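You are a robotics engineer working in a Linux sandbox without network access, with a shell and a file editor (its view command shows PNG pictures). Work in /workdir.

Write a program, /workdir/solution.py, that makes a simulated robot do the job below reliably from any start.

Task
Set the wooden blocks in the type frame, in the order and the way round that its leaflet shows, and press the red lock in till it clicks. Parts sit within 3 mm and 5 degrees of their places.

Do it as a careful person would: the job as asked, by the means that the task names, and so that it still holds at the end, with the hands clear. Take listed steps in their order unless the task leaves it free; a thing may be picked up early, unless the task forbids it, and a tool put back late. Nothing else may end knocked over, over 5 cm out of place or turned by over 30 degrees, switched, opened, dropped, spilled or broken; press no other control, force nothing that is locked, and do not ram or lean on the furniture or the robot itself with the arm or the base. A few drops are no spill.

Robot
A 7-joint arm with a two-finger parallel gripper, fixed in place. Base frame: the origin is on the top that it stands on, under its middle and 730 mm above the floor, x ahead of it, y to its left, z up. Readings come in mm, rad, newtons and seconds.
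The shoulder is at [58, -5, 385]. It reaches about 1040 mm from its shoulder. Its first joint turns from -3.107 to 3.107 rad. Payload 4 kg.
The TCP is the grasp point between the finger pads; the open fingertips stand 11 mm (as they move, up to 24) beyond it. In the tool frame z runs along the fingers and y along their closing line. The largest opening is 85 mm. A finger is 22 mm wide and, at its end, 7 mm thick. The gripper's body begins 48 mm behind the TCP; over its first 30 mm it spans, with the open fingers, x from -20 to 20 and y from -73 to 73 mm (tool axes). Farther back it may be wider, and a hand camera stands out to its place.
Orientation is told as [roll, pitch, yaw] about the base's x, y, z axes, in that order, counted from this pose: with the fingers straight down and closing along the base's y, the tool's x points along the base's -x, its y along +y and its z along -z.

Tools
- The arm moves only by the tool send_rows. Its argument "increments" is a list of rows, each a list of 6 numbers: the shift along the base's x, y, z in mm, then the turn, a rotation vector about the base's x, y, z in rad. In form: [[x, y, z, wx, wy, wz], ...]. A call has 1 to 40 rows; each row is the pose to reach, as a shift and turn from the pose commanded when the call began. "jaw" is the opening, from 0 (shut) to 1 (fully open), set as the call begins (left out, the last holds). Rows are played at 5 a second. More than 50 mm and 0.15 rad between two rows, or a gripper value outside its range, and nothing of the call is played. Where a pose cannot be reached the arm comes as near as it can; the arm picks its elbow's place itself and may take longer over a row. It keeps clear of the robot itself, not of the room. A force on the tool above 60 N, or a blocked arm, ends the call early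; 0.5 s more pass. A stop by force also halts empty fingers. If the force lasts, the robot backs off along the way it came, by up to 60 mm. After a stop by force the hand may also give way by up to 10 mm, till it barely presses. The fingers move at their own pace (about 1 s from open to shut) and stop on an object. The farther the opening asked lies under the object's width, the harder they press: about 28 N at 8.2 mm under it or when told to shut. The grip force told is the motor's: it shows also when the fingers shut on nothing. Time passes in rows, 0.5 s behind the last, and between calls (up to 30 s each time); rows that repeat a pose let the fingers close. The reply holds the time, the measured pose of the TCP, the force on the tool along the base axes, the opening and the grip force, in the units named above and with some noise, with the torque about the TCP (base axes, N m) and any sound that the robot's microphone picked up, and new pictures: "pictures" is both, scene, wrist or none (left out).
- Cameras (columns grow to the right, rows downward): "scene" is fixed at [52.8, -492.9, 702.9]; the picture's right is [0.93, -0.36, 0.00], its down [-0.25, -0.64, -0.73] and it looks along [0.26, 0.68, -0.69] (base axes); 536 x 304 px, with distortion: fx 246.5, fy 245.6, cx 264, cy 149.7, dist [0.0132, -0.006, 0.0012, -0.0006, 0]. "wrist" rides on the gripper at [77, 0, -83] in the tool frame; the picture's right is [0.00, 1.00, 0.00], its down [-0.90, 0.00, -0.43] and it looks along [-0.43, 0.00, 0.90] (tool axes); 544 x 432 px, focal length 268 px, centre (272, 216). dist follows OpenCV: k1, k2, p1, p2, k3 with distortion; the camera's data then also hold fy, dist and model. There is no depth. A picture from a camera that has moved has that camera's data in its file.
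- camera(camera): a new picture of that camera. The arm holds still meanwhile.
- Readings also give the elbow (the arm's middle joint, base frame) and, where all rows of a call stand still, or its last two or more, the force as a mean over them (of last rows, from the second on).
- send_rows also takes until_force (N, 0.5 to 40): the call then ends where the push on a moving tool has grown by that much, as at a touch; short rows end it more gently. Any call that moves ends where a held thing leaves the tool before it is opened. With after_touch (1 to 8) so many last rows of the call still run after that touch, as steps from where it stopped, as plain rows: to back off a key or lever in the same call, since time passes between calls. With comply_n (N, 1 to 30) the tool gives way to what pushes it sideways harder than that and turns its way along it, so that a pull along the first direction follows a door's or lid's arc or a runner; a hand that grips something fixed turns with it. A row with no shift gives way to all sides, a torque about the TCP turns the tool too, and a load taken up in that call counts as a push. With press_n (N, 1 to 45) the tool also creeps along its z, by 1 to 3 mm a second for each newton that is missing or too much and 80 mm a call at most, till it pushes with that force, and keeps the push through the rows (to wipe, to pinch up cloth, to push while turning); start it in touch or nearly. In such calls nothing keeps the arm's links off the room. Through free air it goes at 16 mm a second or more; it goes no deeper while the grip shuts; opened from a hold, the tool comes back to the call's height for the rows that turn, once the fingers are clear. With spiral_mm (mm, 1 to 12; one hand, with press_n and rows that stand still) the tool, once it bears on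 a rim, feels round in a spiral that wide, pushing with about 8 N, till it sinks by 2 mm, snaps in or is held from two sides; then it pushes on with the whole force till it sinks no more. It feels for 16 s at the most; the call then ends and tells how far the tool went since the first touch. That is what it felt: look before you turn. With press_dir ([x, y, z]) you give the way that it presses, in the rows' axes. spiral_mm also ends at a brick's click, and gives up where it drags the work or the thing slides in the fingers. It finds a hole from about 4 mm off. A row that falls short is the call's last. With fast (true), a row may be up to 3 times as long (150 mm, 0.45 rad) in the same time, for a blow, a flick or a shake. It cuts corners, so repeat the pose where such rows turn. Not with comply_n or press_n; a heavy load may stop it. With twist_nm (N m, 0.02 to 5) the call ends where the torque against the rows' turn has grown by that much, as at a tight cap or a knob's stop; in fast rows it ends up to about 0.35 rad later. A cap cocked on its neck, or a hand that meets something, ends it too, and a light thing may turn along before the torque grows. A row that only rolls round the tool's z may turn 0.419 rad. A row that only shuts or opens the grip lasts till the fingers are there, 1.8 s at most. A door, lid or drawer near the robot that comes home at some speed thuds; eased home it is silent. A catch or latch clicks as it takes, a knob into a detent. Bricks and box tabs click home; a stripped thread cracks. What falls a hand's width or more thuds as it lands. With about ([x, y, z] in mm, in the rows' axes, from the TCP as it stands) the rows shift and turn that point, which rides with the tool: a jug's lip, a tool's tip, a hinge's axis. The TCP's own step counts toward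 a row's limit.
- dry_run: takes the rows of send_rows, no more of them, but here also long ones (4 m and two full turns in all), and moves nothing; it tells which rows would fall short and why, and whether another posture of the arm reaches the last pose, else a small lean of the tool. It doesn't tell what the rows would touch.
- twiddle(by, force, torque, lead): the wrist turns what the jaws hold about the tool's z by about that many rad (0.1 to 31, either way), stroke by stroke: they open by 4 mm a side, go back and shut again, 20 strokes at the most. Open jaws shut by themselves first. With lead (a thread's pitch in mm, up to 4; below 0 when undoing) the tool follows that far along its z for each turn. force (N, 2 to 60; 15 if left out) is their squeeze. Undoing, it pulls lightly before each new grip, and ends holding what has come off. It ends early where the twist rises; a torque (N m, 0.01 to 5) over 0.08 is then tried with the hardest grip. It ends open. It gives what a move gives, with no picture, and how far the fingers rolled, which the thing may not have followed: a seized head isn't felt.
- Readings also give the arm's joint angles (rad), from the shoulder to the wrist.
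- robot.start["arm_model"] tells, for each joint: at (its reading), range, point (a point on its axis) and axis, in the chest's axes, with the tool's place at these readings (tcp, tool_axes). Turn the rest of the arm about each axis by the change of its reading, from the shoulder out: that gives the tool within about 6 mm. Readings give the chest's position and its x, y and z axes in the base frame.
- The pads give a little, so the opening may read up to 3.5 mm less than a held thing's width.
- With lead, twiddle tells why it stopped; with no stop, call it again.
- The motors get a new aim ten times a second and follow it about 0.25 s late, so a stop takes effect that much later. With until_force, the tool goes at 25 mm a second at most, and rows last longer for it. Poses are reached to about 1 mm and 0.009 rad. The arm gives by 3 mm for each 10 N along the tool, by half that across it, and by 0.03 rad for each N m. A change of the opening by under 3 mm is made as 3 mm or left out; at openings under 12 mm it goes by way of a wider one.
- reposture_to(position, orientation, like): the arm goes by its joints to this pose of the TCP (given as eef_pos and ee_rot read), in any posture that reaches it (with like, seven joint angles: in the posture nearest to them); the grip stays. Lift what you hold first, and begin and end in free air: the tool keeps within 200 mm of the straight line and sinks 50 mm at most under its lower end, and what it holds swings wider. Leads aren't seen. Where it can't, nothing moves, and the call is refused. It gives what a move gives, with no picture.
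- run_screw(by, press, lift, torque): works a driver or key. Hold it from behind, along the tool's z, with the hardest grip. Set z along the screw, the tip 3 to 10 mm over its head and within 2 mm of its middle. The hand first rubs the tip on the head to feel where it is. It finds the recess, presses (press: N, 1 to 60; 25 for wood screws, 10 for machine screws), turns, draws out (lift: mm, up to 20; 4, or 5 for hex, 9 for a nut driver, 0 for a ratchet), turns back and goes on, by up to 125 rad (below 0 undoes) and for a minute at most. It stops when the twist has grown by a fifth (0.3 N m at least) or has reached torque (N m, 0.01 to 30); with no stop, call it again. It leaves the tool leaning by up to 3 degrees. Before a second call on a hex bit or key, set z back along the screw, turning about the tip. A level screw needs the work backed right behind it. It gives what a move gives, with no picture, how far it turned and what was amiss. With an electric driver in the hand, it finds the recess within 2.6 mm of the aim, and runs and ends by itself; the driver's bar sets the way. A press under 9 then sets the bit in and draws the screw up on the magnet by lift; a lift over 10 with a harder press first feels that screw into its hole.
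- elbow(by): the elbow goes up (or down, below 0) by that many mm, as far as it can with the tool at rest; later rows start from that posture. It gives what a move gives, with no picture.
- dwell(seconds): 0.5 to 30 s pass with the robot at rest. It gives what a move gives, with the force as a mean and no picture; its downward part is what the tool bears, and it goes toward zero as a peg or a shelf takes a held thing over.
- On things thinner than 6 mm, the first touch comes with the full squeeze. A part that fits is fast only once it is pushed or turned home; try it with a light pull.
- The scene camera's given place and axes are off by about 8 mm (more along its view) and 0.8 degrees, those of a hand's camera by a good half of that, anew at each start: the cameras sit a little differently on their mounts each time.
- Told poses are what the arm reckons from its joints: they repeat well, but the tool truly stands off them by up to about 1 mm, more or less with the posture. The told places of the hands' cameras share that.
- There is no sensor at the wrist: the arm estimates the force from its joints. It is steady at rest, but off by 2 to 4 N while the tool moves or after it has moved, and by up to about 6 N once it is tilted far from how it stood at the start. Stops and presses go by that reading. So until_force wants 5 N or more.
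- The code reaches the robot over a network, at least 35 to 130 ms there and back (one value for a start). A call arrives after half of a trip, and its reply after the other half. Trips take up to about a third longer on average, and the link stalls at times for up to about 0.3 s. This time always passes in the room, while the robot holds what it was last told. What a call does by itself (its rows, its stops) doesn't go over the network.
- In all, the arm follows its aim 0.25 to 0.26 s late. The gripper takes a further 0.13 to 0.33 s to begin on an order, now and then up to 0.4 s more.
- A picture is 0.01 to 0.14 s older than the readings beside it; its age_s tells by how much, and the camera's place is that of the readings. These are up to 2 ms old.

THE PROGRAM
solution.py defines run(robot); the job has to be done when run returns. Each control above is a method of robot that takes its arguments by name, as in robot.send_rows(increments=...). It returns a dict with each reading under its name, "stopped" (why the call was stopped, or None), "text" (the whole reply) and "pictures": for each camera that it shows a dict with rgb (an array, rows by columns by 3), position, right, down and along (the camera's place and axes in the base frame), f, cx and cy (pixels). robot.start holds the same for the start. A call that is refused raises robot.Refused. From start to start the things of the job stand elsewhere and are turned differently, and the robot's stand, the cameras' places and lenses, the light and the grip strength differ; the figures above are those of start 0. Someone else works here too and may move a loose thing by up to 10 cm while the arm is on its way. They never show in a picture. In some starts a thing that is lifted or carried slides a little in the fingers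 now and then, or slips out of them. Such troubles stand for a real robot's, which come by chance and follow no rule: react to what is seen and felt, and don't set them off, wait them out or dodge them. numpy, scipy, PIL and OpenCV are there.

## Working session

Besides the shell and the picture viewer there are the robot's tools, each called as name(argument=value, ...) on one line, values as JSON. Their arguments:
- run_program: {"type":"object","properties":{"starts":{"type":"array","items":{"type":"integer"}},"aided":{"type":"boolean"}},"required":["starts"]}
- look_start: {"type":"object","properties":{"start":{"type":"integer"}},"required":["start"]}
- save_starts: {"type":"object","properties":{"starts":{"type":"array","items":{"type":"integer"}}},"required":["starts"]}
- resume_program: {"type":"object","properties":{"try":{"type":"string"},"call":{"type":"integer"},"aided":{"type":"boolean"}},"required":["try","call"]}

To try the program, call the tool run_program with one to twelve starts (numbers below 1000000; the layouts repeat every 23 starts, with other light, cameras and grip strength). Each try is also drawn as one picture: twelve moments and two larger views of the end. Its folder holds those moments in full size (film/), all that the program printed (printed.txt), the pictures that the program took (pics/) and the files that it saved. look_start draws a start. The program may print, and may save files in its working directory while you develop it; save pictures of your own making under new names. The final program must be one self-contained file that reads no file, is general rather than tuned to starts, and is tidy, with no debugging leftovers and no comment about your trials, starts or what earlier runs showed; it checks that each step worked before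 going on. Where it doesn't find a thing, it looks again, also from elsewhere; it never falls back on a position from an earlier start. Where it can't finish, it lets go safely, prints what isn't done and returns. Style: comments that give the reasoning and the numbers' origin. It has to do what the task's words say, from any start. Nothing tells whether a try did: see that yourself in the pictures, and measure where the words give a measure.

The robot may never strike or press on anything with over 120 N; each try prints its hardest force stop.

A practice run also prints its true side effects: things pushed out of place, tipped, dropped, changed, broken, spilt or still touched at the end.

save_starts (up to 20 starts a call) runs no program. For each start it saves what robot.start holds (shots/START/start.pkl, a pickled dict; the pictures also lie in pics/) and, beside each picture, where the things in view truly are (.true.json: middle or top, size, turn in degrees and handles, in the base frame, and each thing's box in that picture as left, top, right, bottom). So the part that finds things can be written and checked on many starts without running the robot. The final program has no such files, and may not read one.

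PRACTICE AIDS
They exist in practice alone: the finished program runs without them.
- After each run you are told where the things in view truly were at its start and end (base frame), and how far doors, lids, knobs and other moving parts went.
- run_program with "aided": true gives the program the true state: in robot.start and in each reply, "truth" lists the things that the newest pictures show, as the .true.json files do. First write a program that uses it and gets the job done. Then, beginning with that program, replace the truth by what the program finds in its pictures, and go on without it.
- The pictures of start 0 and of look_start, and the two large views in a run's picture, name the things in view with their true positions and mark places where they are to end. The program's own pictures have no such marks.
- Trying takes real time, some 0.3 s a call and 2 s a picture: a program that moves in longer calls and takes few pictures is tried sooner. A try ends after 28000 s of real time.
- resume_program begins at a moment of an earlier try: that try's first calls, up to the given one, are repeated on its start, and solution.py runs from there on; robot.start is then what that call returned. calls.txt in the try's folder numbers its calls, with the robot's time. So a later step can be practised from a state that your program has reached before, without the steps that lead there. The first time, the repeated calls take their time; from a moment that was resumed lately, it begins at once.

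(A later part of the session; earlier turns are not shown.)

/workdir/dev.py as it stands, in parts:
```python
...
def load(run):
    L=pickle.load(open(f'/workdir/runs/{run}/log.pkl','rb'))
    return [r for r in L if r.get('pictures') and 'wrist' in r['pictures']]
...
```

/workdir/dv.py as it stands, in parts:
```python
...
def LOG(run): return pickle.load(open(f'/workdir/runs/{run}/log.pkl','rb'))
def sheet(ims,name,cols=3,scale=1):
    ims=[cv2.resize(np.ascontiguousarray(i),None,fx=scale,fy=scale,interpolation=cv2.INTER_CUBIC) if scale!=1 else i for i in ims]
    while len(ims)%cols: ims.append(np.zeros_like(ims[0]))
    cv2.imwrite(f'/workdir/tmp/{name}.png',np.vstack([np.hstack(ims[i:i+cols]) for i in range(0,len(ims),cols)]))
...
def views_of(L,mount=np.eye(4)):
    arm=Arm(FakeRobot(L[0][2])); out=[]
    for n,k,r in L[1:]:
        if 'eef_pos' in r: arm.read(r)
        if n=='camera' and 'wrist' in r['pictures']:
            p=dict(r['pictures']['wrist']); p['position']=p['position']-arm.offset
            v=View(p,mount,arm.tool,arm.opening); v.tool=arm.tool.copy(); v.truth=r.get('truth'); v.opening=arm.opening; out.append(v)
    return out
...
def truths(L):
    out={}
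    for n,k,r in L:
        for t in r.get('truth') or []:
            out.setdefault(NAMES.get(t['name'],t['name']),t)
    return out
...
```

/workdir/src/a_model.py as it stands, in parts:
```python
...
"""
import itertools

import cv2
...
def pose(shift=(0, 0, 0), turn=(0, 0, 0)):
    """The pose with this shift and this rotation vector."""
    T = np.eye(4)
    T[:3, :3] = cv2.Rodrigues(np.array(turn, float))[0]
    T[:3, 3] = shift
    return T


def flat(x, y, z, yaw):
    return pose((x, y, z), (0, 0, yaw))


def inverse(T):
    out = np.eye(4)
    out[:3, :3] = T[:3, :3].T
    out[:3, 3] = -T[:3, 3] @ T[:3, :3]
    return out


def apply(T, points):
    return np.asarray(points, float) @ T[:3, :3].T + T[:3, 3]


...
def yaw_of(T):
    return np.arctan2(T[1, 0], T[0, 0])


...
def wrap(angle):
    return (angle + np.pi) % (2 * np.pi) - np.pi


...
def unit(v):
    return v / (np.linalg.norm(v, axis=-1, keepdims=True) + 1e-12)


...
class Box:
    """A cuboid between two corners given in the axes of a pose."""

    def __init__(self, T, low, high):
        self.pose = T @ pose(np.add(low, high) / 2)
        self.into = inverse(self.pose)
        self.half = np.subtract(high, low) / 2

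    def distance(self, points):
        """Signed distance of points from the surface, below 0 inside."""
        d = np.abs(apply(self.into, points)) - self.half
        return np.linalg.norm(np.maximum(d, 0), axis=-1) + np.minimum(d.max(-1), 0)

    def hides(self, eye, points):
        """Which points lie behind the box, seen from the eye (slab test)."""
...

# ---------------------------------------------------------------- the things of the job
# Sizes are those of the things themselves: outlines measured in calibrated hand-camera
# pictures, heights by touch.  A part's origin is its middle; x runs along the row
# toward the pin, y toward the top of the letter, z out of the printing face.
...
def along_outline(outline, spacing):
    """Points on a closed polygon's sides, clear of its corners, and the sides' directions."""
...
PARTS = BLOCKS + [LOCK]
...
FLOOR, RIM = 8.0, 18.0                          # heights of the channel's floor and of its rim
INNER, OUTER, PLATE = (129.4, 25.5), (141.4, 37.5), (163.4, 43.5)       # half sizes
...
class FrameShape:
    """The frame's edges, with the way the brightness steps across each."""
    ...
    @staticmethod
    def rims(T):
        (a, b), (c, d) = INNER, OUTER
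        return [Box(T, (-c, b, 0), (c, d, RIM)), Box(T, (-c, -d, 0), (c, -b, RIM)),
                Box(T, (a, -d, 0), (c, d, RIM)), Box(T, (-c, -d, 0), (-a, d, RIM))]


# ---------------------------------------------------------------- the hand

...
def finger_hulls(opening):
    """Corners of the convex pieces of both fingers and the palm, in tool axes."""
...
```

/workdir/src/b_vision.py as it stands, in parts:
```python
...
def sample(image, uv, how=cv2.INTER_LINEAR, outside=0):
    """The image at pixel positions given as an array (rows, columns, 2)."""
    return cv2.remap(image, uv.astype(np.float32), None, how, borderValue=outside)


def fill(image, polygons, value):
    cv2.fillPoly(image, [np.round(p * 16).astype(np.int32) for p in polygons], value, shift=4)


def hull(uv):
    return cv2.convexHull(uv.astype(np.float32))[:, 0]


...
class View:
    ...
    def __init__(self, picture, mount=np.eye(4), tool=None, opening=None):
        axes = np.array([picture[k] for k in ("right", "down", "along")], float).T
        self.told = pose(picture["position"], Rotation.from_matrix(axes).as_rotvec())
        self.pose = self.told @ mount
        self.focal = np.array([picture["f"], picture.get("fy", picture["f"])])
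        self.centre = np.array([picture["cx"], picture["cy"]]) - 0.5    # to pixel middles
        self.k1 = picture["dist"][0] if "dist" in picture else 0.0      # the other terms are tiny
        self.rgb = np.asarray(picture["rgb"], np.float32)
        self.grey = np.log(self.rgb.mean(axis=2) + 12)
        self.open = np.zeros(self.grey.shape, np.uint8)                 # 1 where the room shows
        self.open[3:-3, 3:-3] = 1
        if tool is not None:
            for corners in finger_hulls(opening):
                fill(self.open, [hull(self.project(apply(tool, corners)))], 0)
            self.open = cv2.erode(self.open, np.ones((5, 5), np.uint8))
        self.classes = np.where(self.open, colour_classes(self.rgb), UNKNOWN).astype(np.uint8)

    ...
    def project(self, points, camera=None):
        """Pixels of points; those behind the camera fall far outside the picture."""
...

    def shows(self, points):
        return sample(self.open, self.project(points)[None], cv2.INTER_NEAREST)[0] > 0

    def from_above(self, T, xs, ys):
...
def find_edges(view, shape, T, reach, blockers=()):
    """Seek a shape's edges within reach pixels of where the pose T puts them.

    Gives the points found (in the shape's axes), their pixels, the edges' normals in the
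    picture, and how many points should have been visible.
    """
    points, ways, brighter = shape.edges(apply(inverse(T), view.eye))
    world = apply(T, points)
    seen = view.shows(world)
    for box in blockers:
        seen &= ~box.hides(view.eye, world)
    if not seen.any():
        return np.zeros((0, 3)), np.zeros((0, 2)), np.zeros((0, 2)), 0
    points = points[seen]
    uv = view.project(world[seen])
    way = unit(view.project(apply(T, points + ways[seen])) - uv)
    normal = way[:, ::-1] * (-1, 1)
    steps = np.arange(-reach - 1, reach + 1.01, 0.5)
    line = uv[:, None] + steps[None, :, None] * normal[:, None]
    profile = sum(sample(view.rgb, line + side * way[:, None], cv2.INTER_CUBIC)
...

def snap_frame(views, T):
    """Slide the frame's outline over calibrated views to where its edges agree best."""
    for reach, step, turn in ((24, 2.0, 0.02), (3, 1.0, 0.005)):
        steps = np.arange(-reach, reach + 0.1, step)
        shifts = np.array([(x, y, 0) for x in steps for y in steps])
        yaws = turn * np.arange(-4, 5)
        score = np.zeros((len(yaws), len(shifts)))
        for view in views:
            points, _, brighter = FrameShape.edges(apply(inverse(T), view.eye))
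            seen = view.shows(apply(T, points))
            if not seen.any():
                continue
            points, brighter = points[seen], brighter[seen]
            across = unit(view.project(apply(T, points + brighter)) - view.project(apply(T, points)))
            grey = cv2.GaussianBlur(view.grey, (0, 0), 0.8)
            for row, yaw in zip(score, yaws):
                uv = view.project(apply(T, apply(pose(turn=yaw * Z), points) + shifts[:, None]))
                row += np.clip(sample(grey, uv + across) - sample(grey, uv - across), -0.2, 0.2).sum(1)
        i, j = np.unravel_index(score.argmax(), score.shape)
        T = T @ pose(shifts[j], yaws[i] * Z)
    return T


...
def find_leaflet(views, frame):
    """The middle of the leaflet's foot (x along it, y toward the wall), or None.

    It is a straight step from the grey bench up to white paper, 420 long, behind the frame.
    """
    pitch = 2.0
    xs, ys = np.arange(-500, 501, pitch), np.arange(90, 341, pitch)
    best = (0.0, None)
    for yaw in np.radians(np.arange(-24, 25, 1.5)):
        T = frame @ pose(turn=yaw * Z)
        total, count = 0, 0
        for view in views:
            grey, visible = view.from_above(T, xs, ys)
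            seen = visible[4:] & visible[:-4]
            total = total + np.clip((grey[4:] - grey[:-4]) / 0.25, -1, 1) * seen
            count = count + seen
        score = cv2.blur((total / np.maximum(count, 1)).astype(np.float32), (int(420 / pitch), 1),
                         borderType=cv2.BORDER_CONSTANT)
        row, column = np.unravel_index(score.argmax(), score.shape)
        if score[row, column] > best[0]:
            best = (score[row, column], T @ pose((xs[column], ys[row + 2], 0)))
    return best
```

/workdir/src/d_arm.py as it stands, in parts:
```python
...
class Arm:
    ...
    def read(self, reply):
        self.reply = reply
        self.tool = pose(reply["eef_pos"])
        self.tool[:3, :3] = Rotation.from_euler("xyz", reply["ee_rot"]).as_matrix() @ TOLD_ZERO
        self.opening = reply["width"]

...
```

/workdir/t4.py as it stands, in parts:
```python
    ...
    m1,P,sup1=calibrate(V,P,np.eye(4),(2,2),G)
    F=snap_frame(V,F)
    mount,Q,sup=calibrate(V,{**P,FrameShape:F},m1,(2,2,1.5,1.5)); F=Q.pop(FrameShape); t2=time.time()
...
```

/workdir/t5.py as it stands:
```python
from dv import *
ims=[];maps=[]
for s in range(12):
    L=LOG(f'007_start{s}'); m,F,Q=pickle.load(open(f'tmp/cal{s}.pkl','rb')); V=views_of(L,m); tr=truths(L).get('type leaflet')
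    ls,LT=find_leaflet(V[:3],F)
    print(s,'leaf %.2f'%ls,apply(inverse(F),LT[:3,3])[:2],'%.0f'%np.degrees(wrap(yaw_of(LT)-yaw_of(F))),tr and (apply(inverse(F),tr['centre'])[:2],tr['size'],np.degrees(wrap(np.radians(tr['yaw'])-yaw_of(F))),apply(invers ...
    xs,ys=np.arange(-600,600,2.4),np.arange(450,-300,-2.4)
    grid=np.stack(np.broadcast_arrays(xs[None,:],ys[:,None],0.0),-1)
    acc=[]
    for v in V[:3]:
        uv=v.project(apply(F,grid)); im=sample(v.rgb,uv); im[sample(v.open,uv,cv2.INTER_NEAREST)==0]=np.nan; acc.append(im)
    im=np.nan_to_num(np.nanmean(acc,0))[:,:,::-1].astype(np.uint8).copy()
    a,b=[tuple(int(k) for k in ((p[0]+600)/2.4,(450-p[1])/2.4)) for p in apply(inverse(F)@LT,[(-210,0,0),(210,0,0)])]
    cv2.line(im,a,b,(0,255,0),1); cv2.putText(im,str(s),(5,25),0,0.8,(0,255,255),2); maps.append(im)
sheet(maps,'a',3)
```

View /workdir/tmp/a.png

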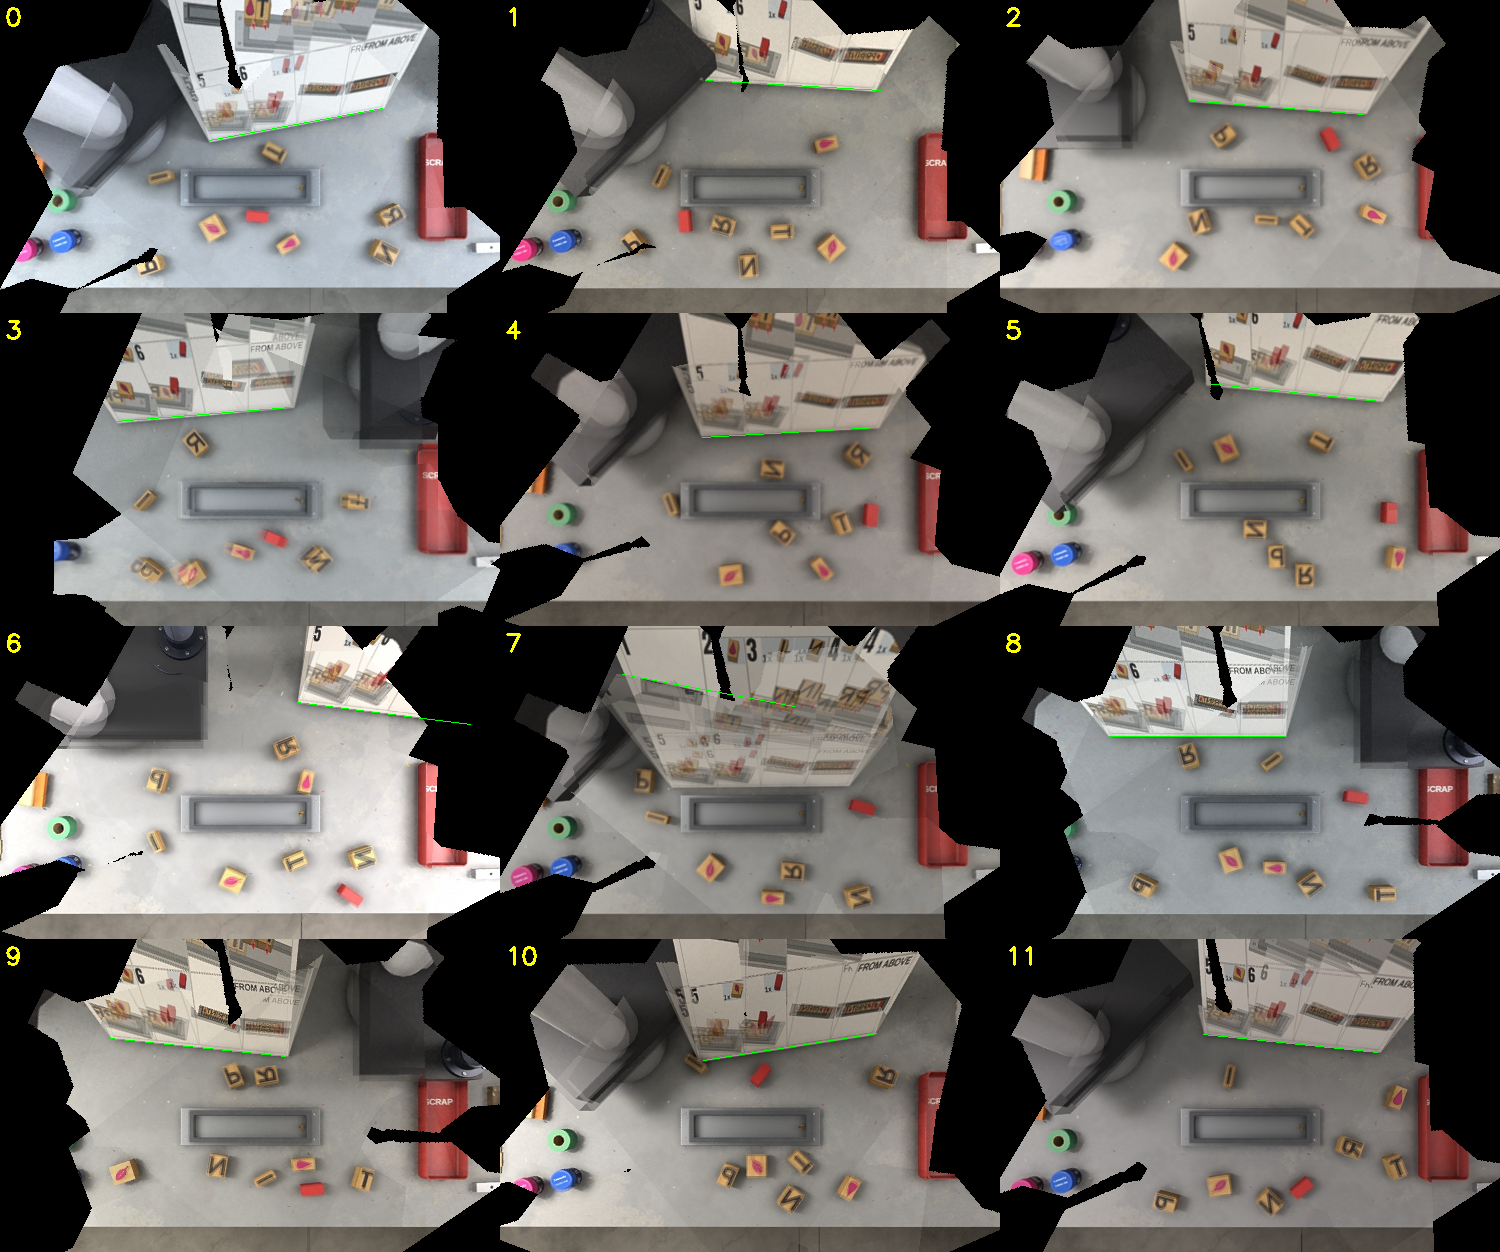

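```bash
cd /workdir; cat > t6.py <<'E'
from dv import *
for s in range(12):
    L=LOG(f'007_start{s}'); m,F,Q=pickle.load(open(f'tmp/cal{s}.pkl','rb')); tr=truths(L)
    print(s,'base',apply(inverse(F),(60,0,0))[:2].round(),' '.join('%s(%.0f,%.0f,%.0f r%.0f)'%(p.name,*apply(inverse(F),tr[p.name]['centre'])[:2],np.degrees(wrap(np.radians(tr[p.name]['yaw'])-yaw_of(F))),np.hypot(tr[p.name]['centre'][0]-60,tr[p.name]['centre'][1])) for p in PARTS if p.name in tr))
ims=[]
for s in (7,10):
    L=LOG(f'007_start{s}'); V=views_of(L)
    ims+=[v.rgb[:,:,::-1].astype(np.uint8) for v in (V[0],V[2])]
    p=L[0][2]['pictures']['scene']['rgb'][:,:,::-1]
    c=(280,220) if s==7 else (260,180)
    ims.append(cv2.resize(cv2.getRectSubPix(p,(204,162),c),(544,432),interpolation=cv2.INTER_CUBIC))
sheet(ims,'a',3)
ims=[]
for s in range(12):
    L=LOG(f'007_start{s}'); m,F,Q=pickle.load(open(f'tmp/cal{s}.pkl','rb')); V=views_of(L,m); t=truths(L).get('type leaflet')
    if t is None: LT=find_leaflet(V[:3],F)[1]
    else: LT=flat(*t['centre'][:2],0,np.radians(t['yaw']))@pose((0,-95,0))
    S=LT@pose(turn=np.radians(63)*X)
    xs,ys=np.arange(-10,215,0.45),np.arange(120,20,-0.45)
    grid=apply(S,np.stack(np.broadcast_arrays(xs[None,:],ys[:,None],0.0),-1))
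    v=max(V,key=lambda v:sample(v.open,v.project(grid),cv2.INTER_NEAREST).mean()**4/np.linalg.norm(v.eye-grid[100,250]))
    ims.append(sample(v.rgb,v.project(grid),cv2.INTER_CUBIC).clip(0,255)[:,:,::-1].astype(np.uint8))
sheet(ims,'b',3)
E
python3 t6.py 2>/dev/null
```

```text
0 base [-268.  120.] drop(91,-132,123 r438) T(57,79,-117 r327) N(313,-149,-117 r640) I(-205,20,104 r117) R(328,-62,-63 r623) P(-228,-185,-72 r307) leaf(-84,-96,-150 r283) lock(18,-69,-96 r342)
1 base [-267.  122.] drop(177,99,-76 r445) T(74,-102,-87 r409) N(-3,-182,-176 r403) I(-205,24,-25 r116) R(-61,-88,-106 r294) P(-267,-127,-141 r249) leaf(188,-140,-48 r525) lock(-151,-79,4 r233)
2 base [-300.  213.] drop(285,-61,-115 r646) T(119,-89,-136 r517) N(-118,-81,-161 r346) I(37,-76,86 r444) R(271,50,-147 r595) P(-63,119,126 r255) leaf(-174,-163,139 r396) lock(186,112,27 r497)
3 base [281. 315.] drop(-18,-119,73 r526) T(247,-4,-95 r321) N(157,-137,-48 r468) I(-245,1,137 r612) R(-127,134,41 r447) P(-231,-161,54 r699) leaf(-135,-168,-58 r638) lock(58,-89,-113 r461)
4 base [-267.  173.] drop(165,-157,37 r544) T(210,-51,20 r528) N(52,73,-96 r335) I(-183,-8,-159 r199) R(250,106,49 r522) P(75,-75,-129 r422) leaf(-44,-171,97 r410) lock(280,-32,175 r585)
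5 base [-318.  122.] drop(336,-134,171 r703) T(164,136,-118 r482) N(10,-68,-92 r379) I(-154,92,-147 r167) R(125,-174,179 r532) P(60,-130,2 r454) leaf(-56,120,-156 r262) lock(322,-29,177 r658)
6 base [-311.  203.] drop(129,73,-12 r458) T(104,-110,113 r519) N(261,-101,108 r647) I(-218,-68,-156 r286) R(82,152,112 r397) P(-216,75,-16 r159) leaf(-40,-156,65 r449) lock(234,-190,54 r672)
7 base [-317.  172.] drop(52,-195,-93 r521) T(307,215,166 r626) N(251,-193,105 r676) I(-215,-10,-105 r209) R(98,-133,-95 r516) P(-245,76,174 r120) leaf(-91,-126,139 r374) lock(262,16,75 r600)
8 base [281. 315.] drop(54,-124,88 r493) T(305,-184,92 r500) N(139,-162,125 r497) I(49,122,126 r301) R(-144,135,-164 r461) P(-250,-165,65 r715) leaf(-47,-106,-162 r533) lock(245,39,-99 r278)
9 base [279. 315.] drop(122,-87,-86 r432) T(261,-121,-16 r436) N(-76,-90,-9 r539) I(34,-120,-62 r500) R(36,117,-80 r313) P(-41,118,-158 r376) leaf(-294,-104,108 r711) lock(143,-146,96 r481)
10 base [-270.  170.] drop(229,-141,150 r588) T(116,-82,-134 r461) N(93,-168,-35 r496) I(-128,144,-124 r144) R(308,116,-110 r580) P(-53,-114,-24 r358) leaf(14,-91,-180 r386) lock(22,120,141 r296)
11 base [-317.  175.] drop(338,70,-20 r663) T(333,-91,21 r703) N(44,-173,-134 r501) I(-49,118,-12 r274) R(229,-47,71 r590) P(-196,-171,75 r366) leaf(-72,-134,-81 r394) lock(118,-141,130 r538)
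```

View /workdir/tmp/a.png

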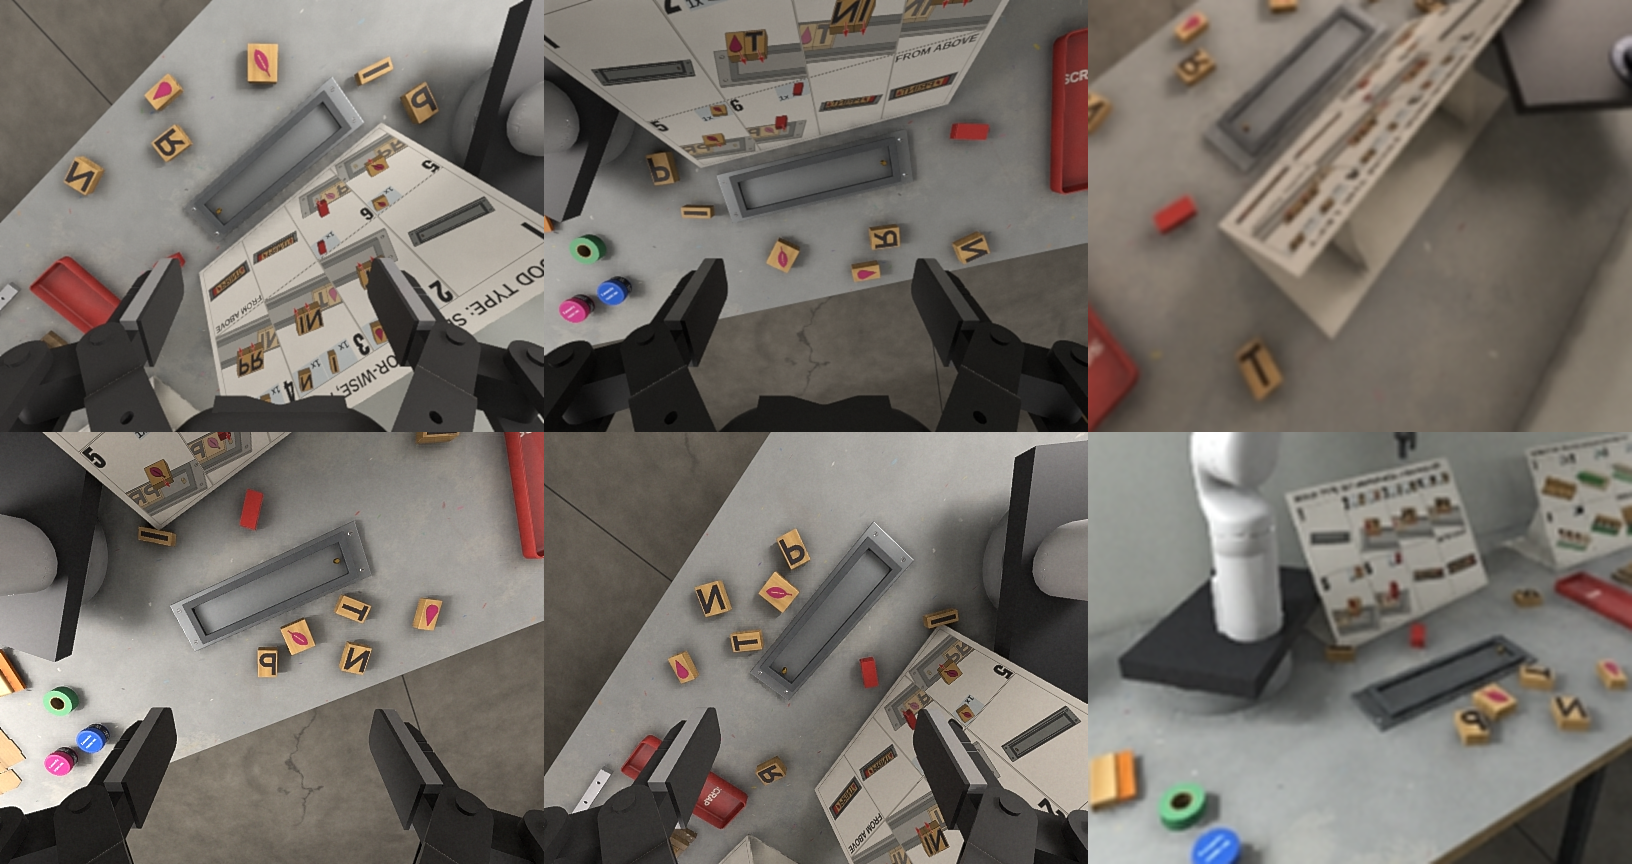

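View /workdir/tmp/b.png

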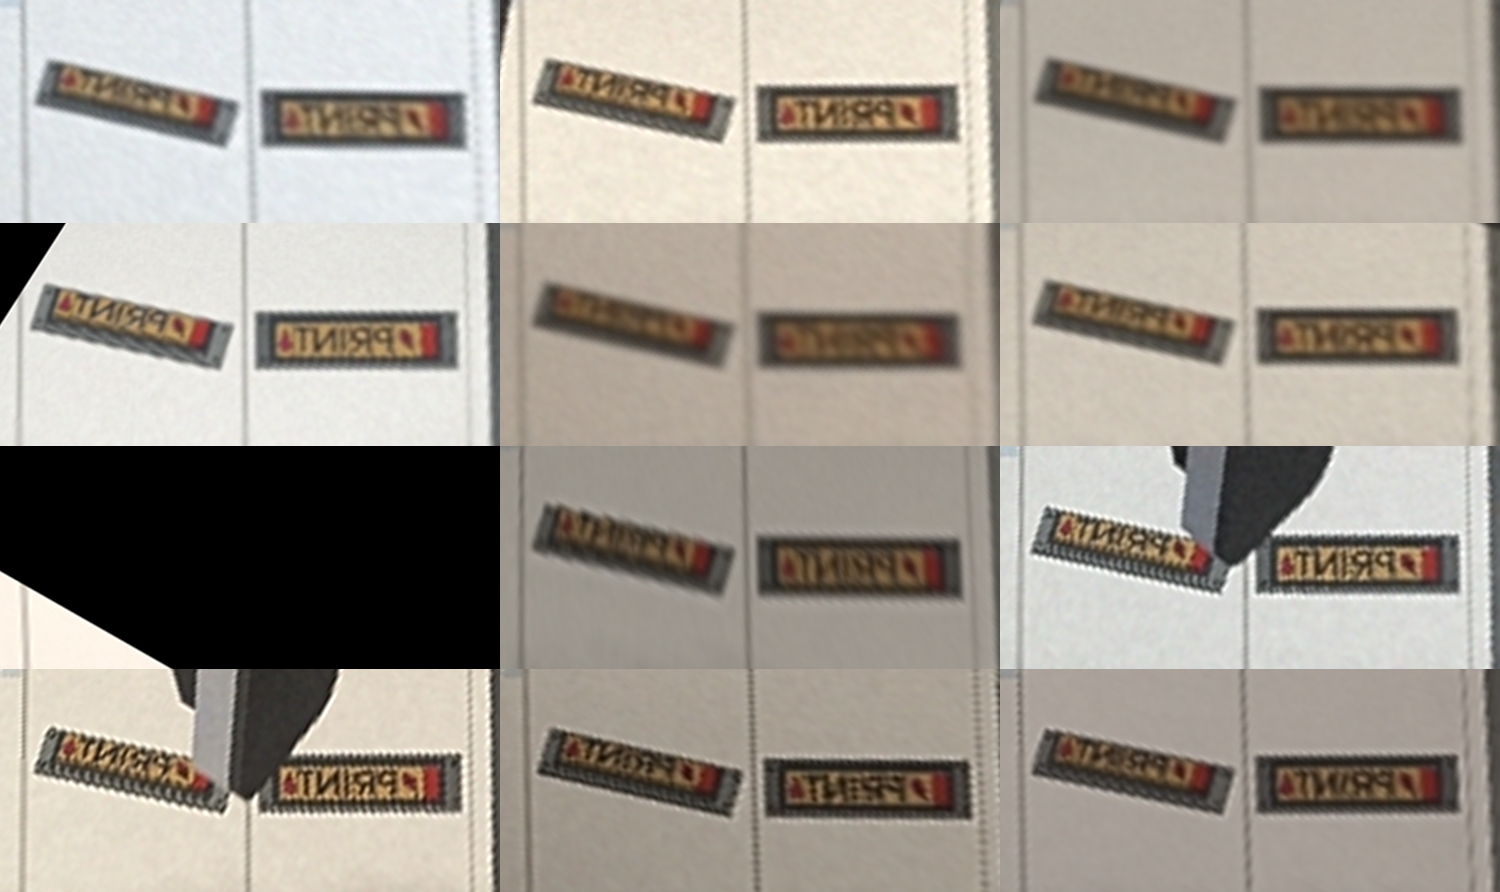

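```bash
cd /workdir; python3 - <<'E'
s=open('src/a_model.py').read()
s=s.replace("import itertools\n","import copy\nimport functools\nimport itertools\n")
i=s.index("# ---------------------------------------------------------------- the hand")
s=s[:i].rstrip()+'''


class Leaflet:
    """A 420 x 297 sheet on a stand.  Origin in the middle of its foot, y the way it leans."""

    SLOPE = pose(turn=np.radians(63) * X)

    @classmethod
    def edges(cls, eye):
        p, w = along_outline(np.array([(210, 0, 0), (210, 297, 0), (-210, 297, 0), (-210, 0, 0.0)]), 8)
        return apply(cls.SLOPE, p), apply(cls.SLOPE, w), apply(cls.SLOPE, np.cross(Z, w))

    @classmethod
    def box(cls, T):
        """The sheet and the stand behind it, 2 mm larger for the fit's error."""
        return Box(T @ cls.SLOPE, (-212, -2, -175), (212, 299, 2))


# ---------------------------------------------------------------- the hand

FINGER = 11.0                                   # half a finger's width
CAMERA = np.array([77.0, 0.0, -83.0])


def tip_reach(opening):
    """How far the fingertips stand beyond the TCP: they swing on an arc (felt on the bench)."""
    return np.interp(opening, (0, 17, 34, 51, 68, 85), (24.0, 24.3, 23.1, 21.0, 17.0, 11.0))


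def loft(spacing, a, b):
    """Points filling the solid between two rectangles, each (x from, to, y from, to, z)."""
    a, b, points = np.array(a, float), np.array(b, float), []

    def between(low, high):
        return np.linspace(low, high, int(np.ceil(abs(high - low) / spacing)) + 1)

    for z in between(a[4], b[4]):
        x0, x1, y0, y1, _ = a + (b - a) * (z - a[4]) / (b[4] - a[4])
        points += itertools.product(between(x0, x1), between(y0, y1), [z])
    return np.array(points)


def finger_pieces(opening):
    """The convex pieces of both fingers, as points in tool axes."""
    h, tip = opening / 2, tip_reach(opening)
    knuckle = (-20, 20, 5, max(h + 31, 68), -52)
    pieces = [loft(5.5, (-FINGER, FINGER, h, h + 7.5, tip), (-FINGER, FINGER, h, h + 7.5, tip - 39)),
              loft(8, (-7.5, 7.5, h + 7, h + 12, tip - 6), (-8, 8, h + 7, h + 19, tip - 36)),
              loft(14, (-19, 19, h - 3, h + 22, tip - 38), knuckle),
              loft(20, knuckle, (-20, 20, 0, 73, -78))]
    return pieces + [p * (1, -1, 1) for p in pieces]


@functools.lru_cache(maxsize=None)
def hand_points(opening):
    """The fingers, the palm, the wrist up to its bend, and the camera."""
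    return np.vstack(finger_pieces(opening) + [
        loft(25, (-38, 38, -45, 45, -78), (-45, 45, -45, 45, -160)),
        loft(45, (-45, 45, -45, 45, -160), (-50, 50, -60, 60, -330)),
        loft(20, (55, 100, -48, 48, -72), (40, 100, -48, 48, -115))])
'''
s=s.replace('''    def __init__(self, T, low, high):
        self.pose = T @ pose(np.add(low, high) / 2)
        self.into = inverse(self.pose)
        self.half = np.subtract(high, low) / 2

    def distance(self, points):
        """Signed distance of points from the surface, below 0 inside."""
        d = np.abs(apply(self.into, points)) - self.half
        return np.linalg.norm(np.maximum(d, 0), axis=-1) + np.minimum(d.max(-1), 0)
''','''    def __init__(self, T, low, high):
        self.into = inverse(T @ pose(np.add(low, high) / 2))
        self.half = np.subtract(high, low) / 2

    def distance(self, points):
        """Signed distance of points from the surface, below 0 inside."""
        x, y, z = d = np.abs(self.into[:3, :3] @ points.T + self.into[:3, 3:]) - self.half[:, None]
        return np.sqrt((np.maximum(d, 0) ** 2).sum(0)) + np.minimum(np.maximum(np.maximum(x, y), z), 0)
''')
s=s.replace('''

# ---------------------------------------------------------------- the things of the job''','''

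class Post:
    """An upright cylinder on the bench."""

    def __init__(self, x, y, radius, top):
        self.x, self.y, self.radius, self.top = x, y, radius, top

    def distance(self, points):
        return np.maximum(np.hypot(points[:, 0] - self.x, points[:, 1] - self.y) - self.radius,
                          points[:, 2] - self.top)


# ---------------------------------------------------------------- the things of the job''')
s=s.replace('''        return [Box(T, (-c, b, 0), (c, d, RIM)), Box(T, (-c, -d, 0), (c, -b, RIM)),
                Box(T, (a, -d, 0), (c, d, RIM)), Box(T, (-c, -d, 0), (-a, d, RIM))]''','''        return [Box(T, (-c, b, 0), (c, d, RIM)), Box(T, (-c, -d, 0), (c, -b, RIM)),
                Box(T, (a, -d, 0), (c, d, RIM)), Box(T, (-c, -d, 0), (-a, d, RIM)),
                Box(T, (-PLATE[0], -PLATE[1], 0), (*PLATE, FLOOR))]''').replace('def rims(T)','def boxes(T)')
open('src/a_model.py','w').write(s)

s=open('src/b_vision.py').read()
s=s.replace('''            for corners in finger_hulls(opening):
                fill(self.open, [hull(self.project(apply(tool, corners)))], 0)''','''            for piece in finger_pieces(opening):
                fill(self.open, [hull(self.project(apply(tool, piece)))], 0)''')
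s=s.replace('''    def shows(self, points):
        return sample(self.open, self.project(points)[None], cv2.INTER_NEAREST)[0] > 0
''','''    def shows(self, points, blockers=()):
        seen = sample(self.open, self.project(points)[None], cv2.INTER_NEAREST)[0] > 0
        for box in (*self.screens, *blockers):
            seen &= ~box.hides(self.eye, points)
        return seen
''')
s=s.replace('''        self.classes = np.where(self.open''','''        self.screens = []                                               # boxes that block the sight
        self.classes = np.where(self.open''')
s=s.replace('''    seen = view.shows(world)
    for box in blockers:
        seen &= ~box.hides(view.eye, world)
''','''    seen = view.shows(world, blockers)
''')
s=s.replace('''def snap_frame(views, T):
    """Slide the frame's outline over calibrated views to where its edges agree best."""
    for reach, step, turn in ((24, 2.0, 0.02), (3, 1.0, 0.005)):
        steps = np.arange(-reach, reach + 0.1, step)
        shifts = np.array([(x, y, 0) for x in steps for y in steps])
''','''def snap(views, shape, T, along, across):
    """Slide a shape over calibrated views, by up to so many mm, to where its edges agree best."""
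    for dx, dy, step, turn in ((along, across, 2.0, 0.015), (3, 3, 1.0, 0.004)):
        shifts = np.array([(x, y, 0) for x in np.arange(-dx, dx + 0.1, step)
                           for y in np.arange(-dy, dy + 0.1, step)])
''').replace("points, _, brighter = FrameShape.edges(","points, _, brighter = shape.edges(")
s=s.replace('''            across = unit(view.project(apply(T, points + brighter)) - view.project(apply(T, points)))''','''            up = unit(view.project(apply(T, points + brighter)) - view.project(apply(T, points)))''').replace("sample(grey, uv + across) - sample(grey, uv - across)","sample(grey, uv + up) - sample(grey, uv - up)")
s=s.replace("np.arange(90, 341, pitch)","np.arange(44, 341, pitch)")
s=s.replace('''            best = (score[row, column], T @ pose((xs[column], ys[row + 2], 0)))
    return best
''','''            best = (score[row, column], T @ pose((xs[column], ys[row + 2], 0)))
    return best[0], snap(views, Leaflet, best[1], 50, 4)
''')
open('src/b_vision.py','w').write(s)
E
sed -i 's/F=snap_frame(V,F)/F=snap(V,FrameShape,F,26,26)/' t4.py
python3 t5.py 2>/dev/null | sed 's/(array.*float64/ /'
```

```text
0 leaf 1.00 [111.74 148.86] 11  (11.464613804780328), array([-2.35, 95.38]))
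1 leaf 0.94 [ 88.88 243.68] -4  (-4.0239873454551764), array([-0.55, 94.08]))
2 leaf 1.00 [ 65.07 189.48] -4  (-3.7021923779475925), array([-0.56, 95.33]))
3 leaf 1.00 [-106.36  204.29] 5  (4.899019476907752), array([ 2.22, 95.59]))
4 leaf 1.00 [ 94.59 163.17] 2  (2.954612483943391), array([-0.25, 95.45]))
5 leaf 0.94 [105.38 256.39] -6  (-5.137530486577173), array([-1.12, 92.21]))
6 leaf 0.71 [320.25 241.26] -8 None
7 leaf 1.00 [25.02 64.99] 1  (0.9961132938900851), array([-0.49, 95.71]))
8 leaf 1.00 [-127.  185.] 0  (-0.17025275918783653), array([ 1.41, 95.92]))
9 leaf 1.00 [-120.84  189.67] -6  (-5.958470400006522), array([ 0.63, 94.68]))
10 leaf 1.00 [ 86.68 187.86] 8  (9.382576697627098), array([-4.22, 93.89]))
11 leaf 1.00 [100.41 199.6 ] -6  (-6.292507683185568), array([ 0.  , 95.24]))
```

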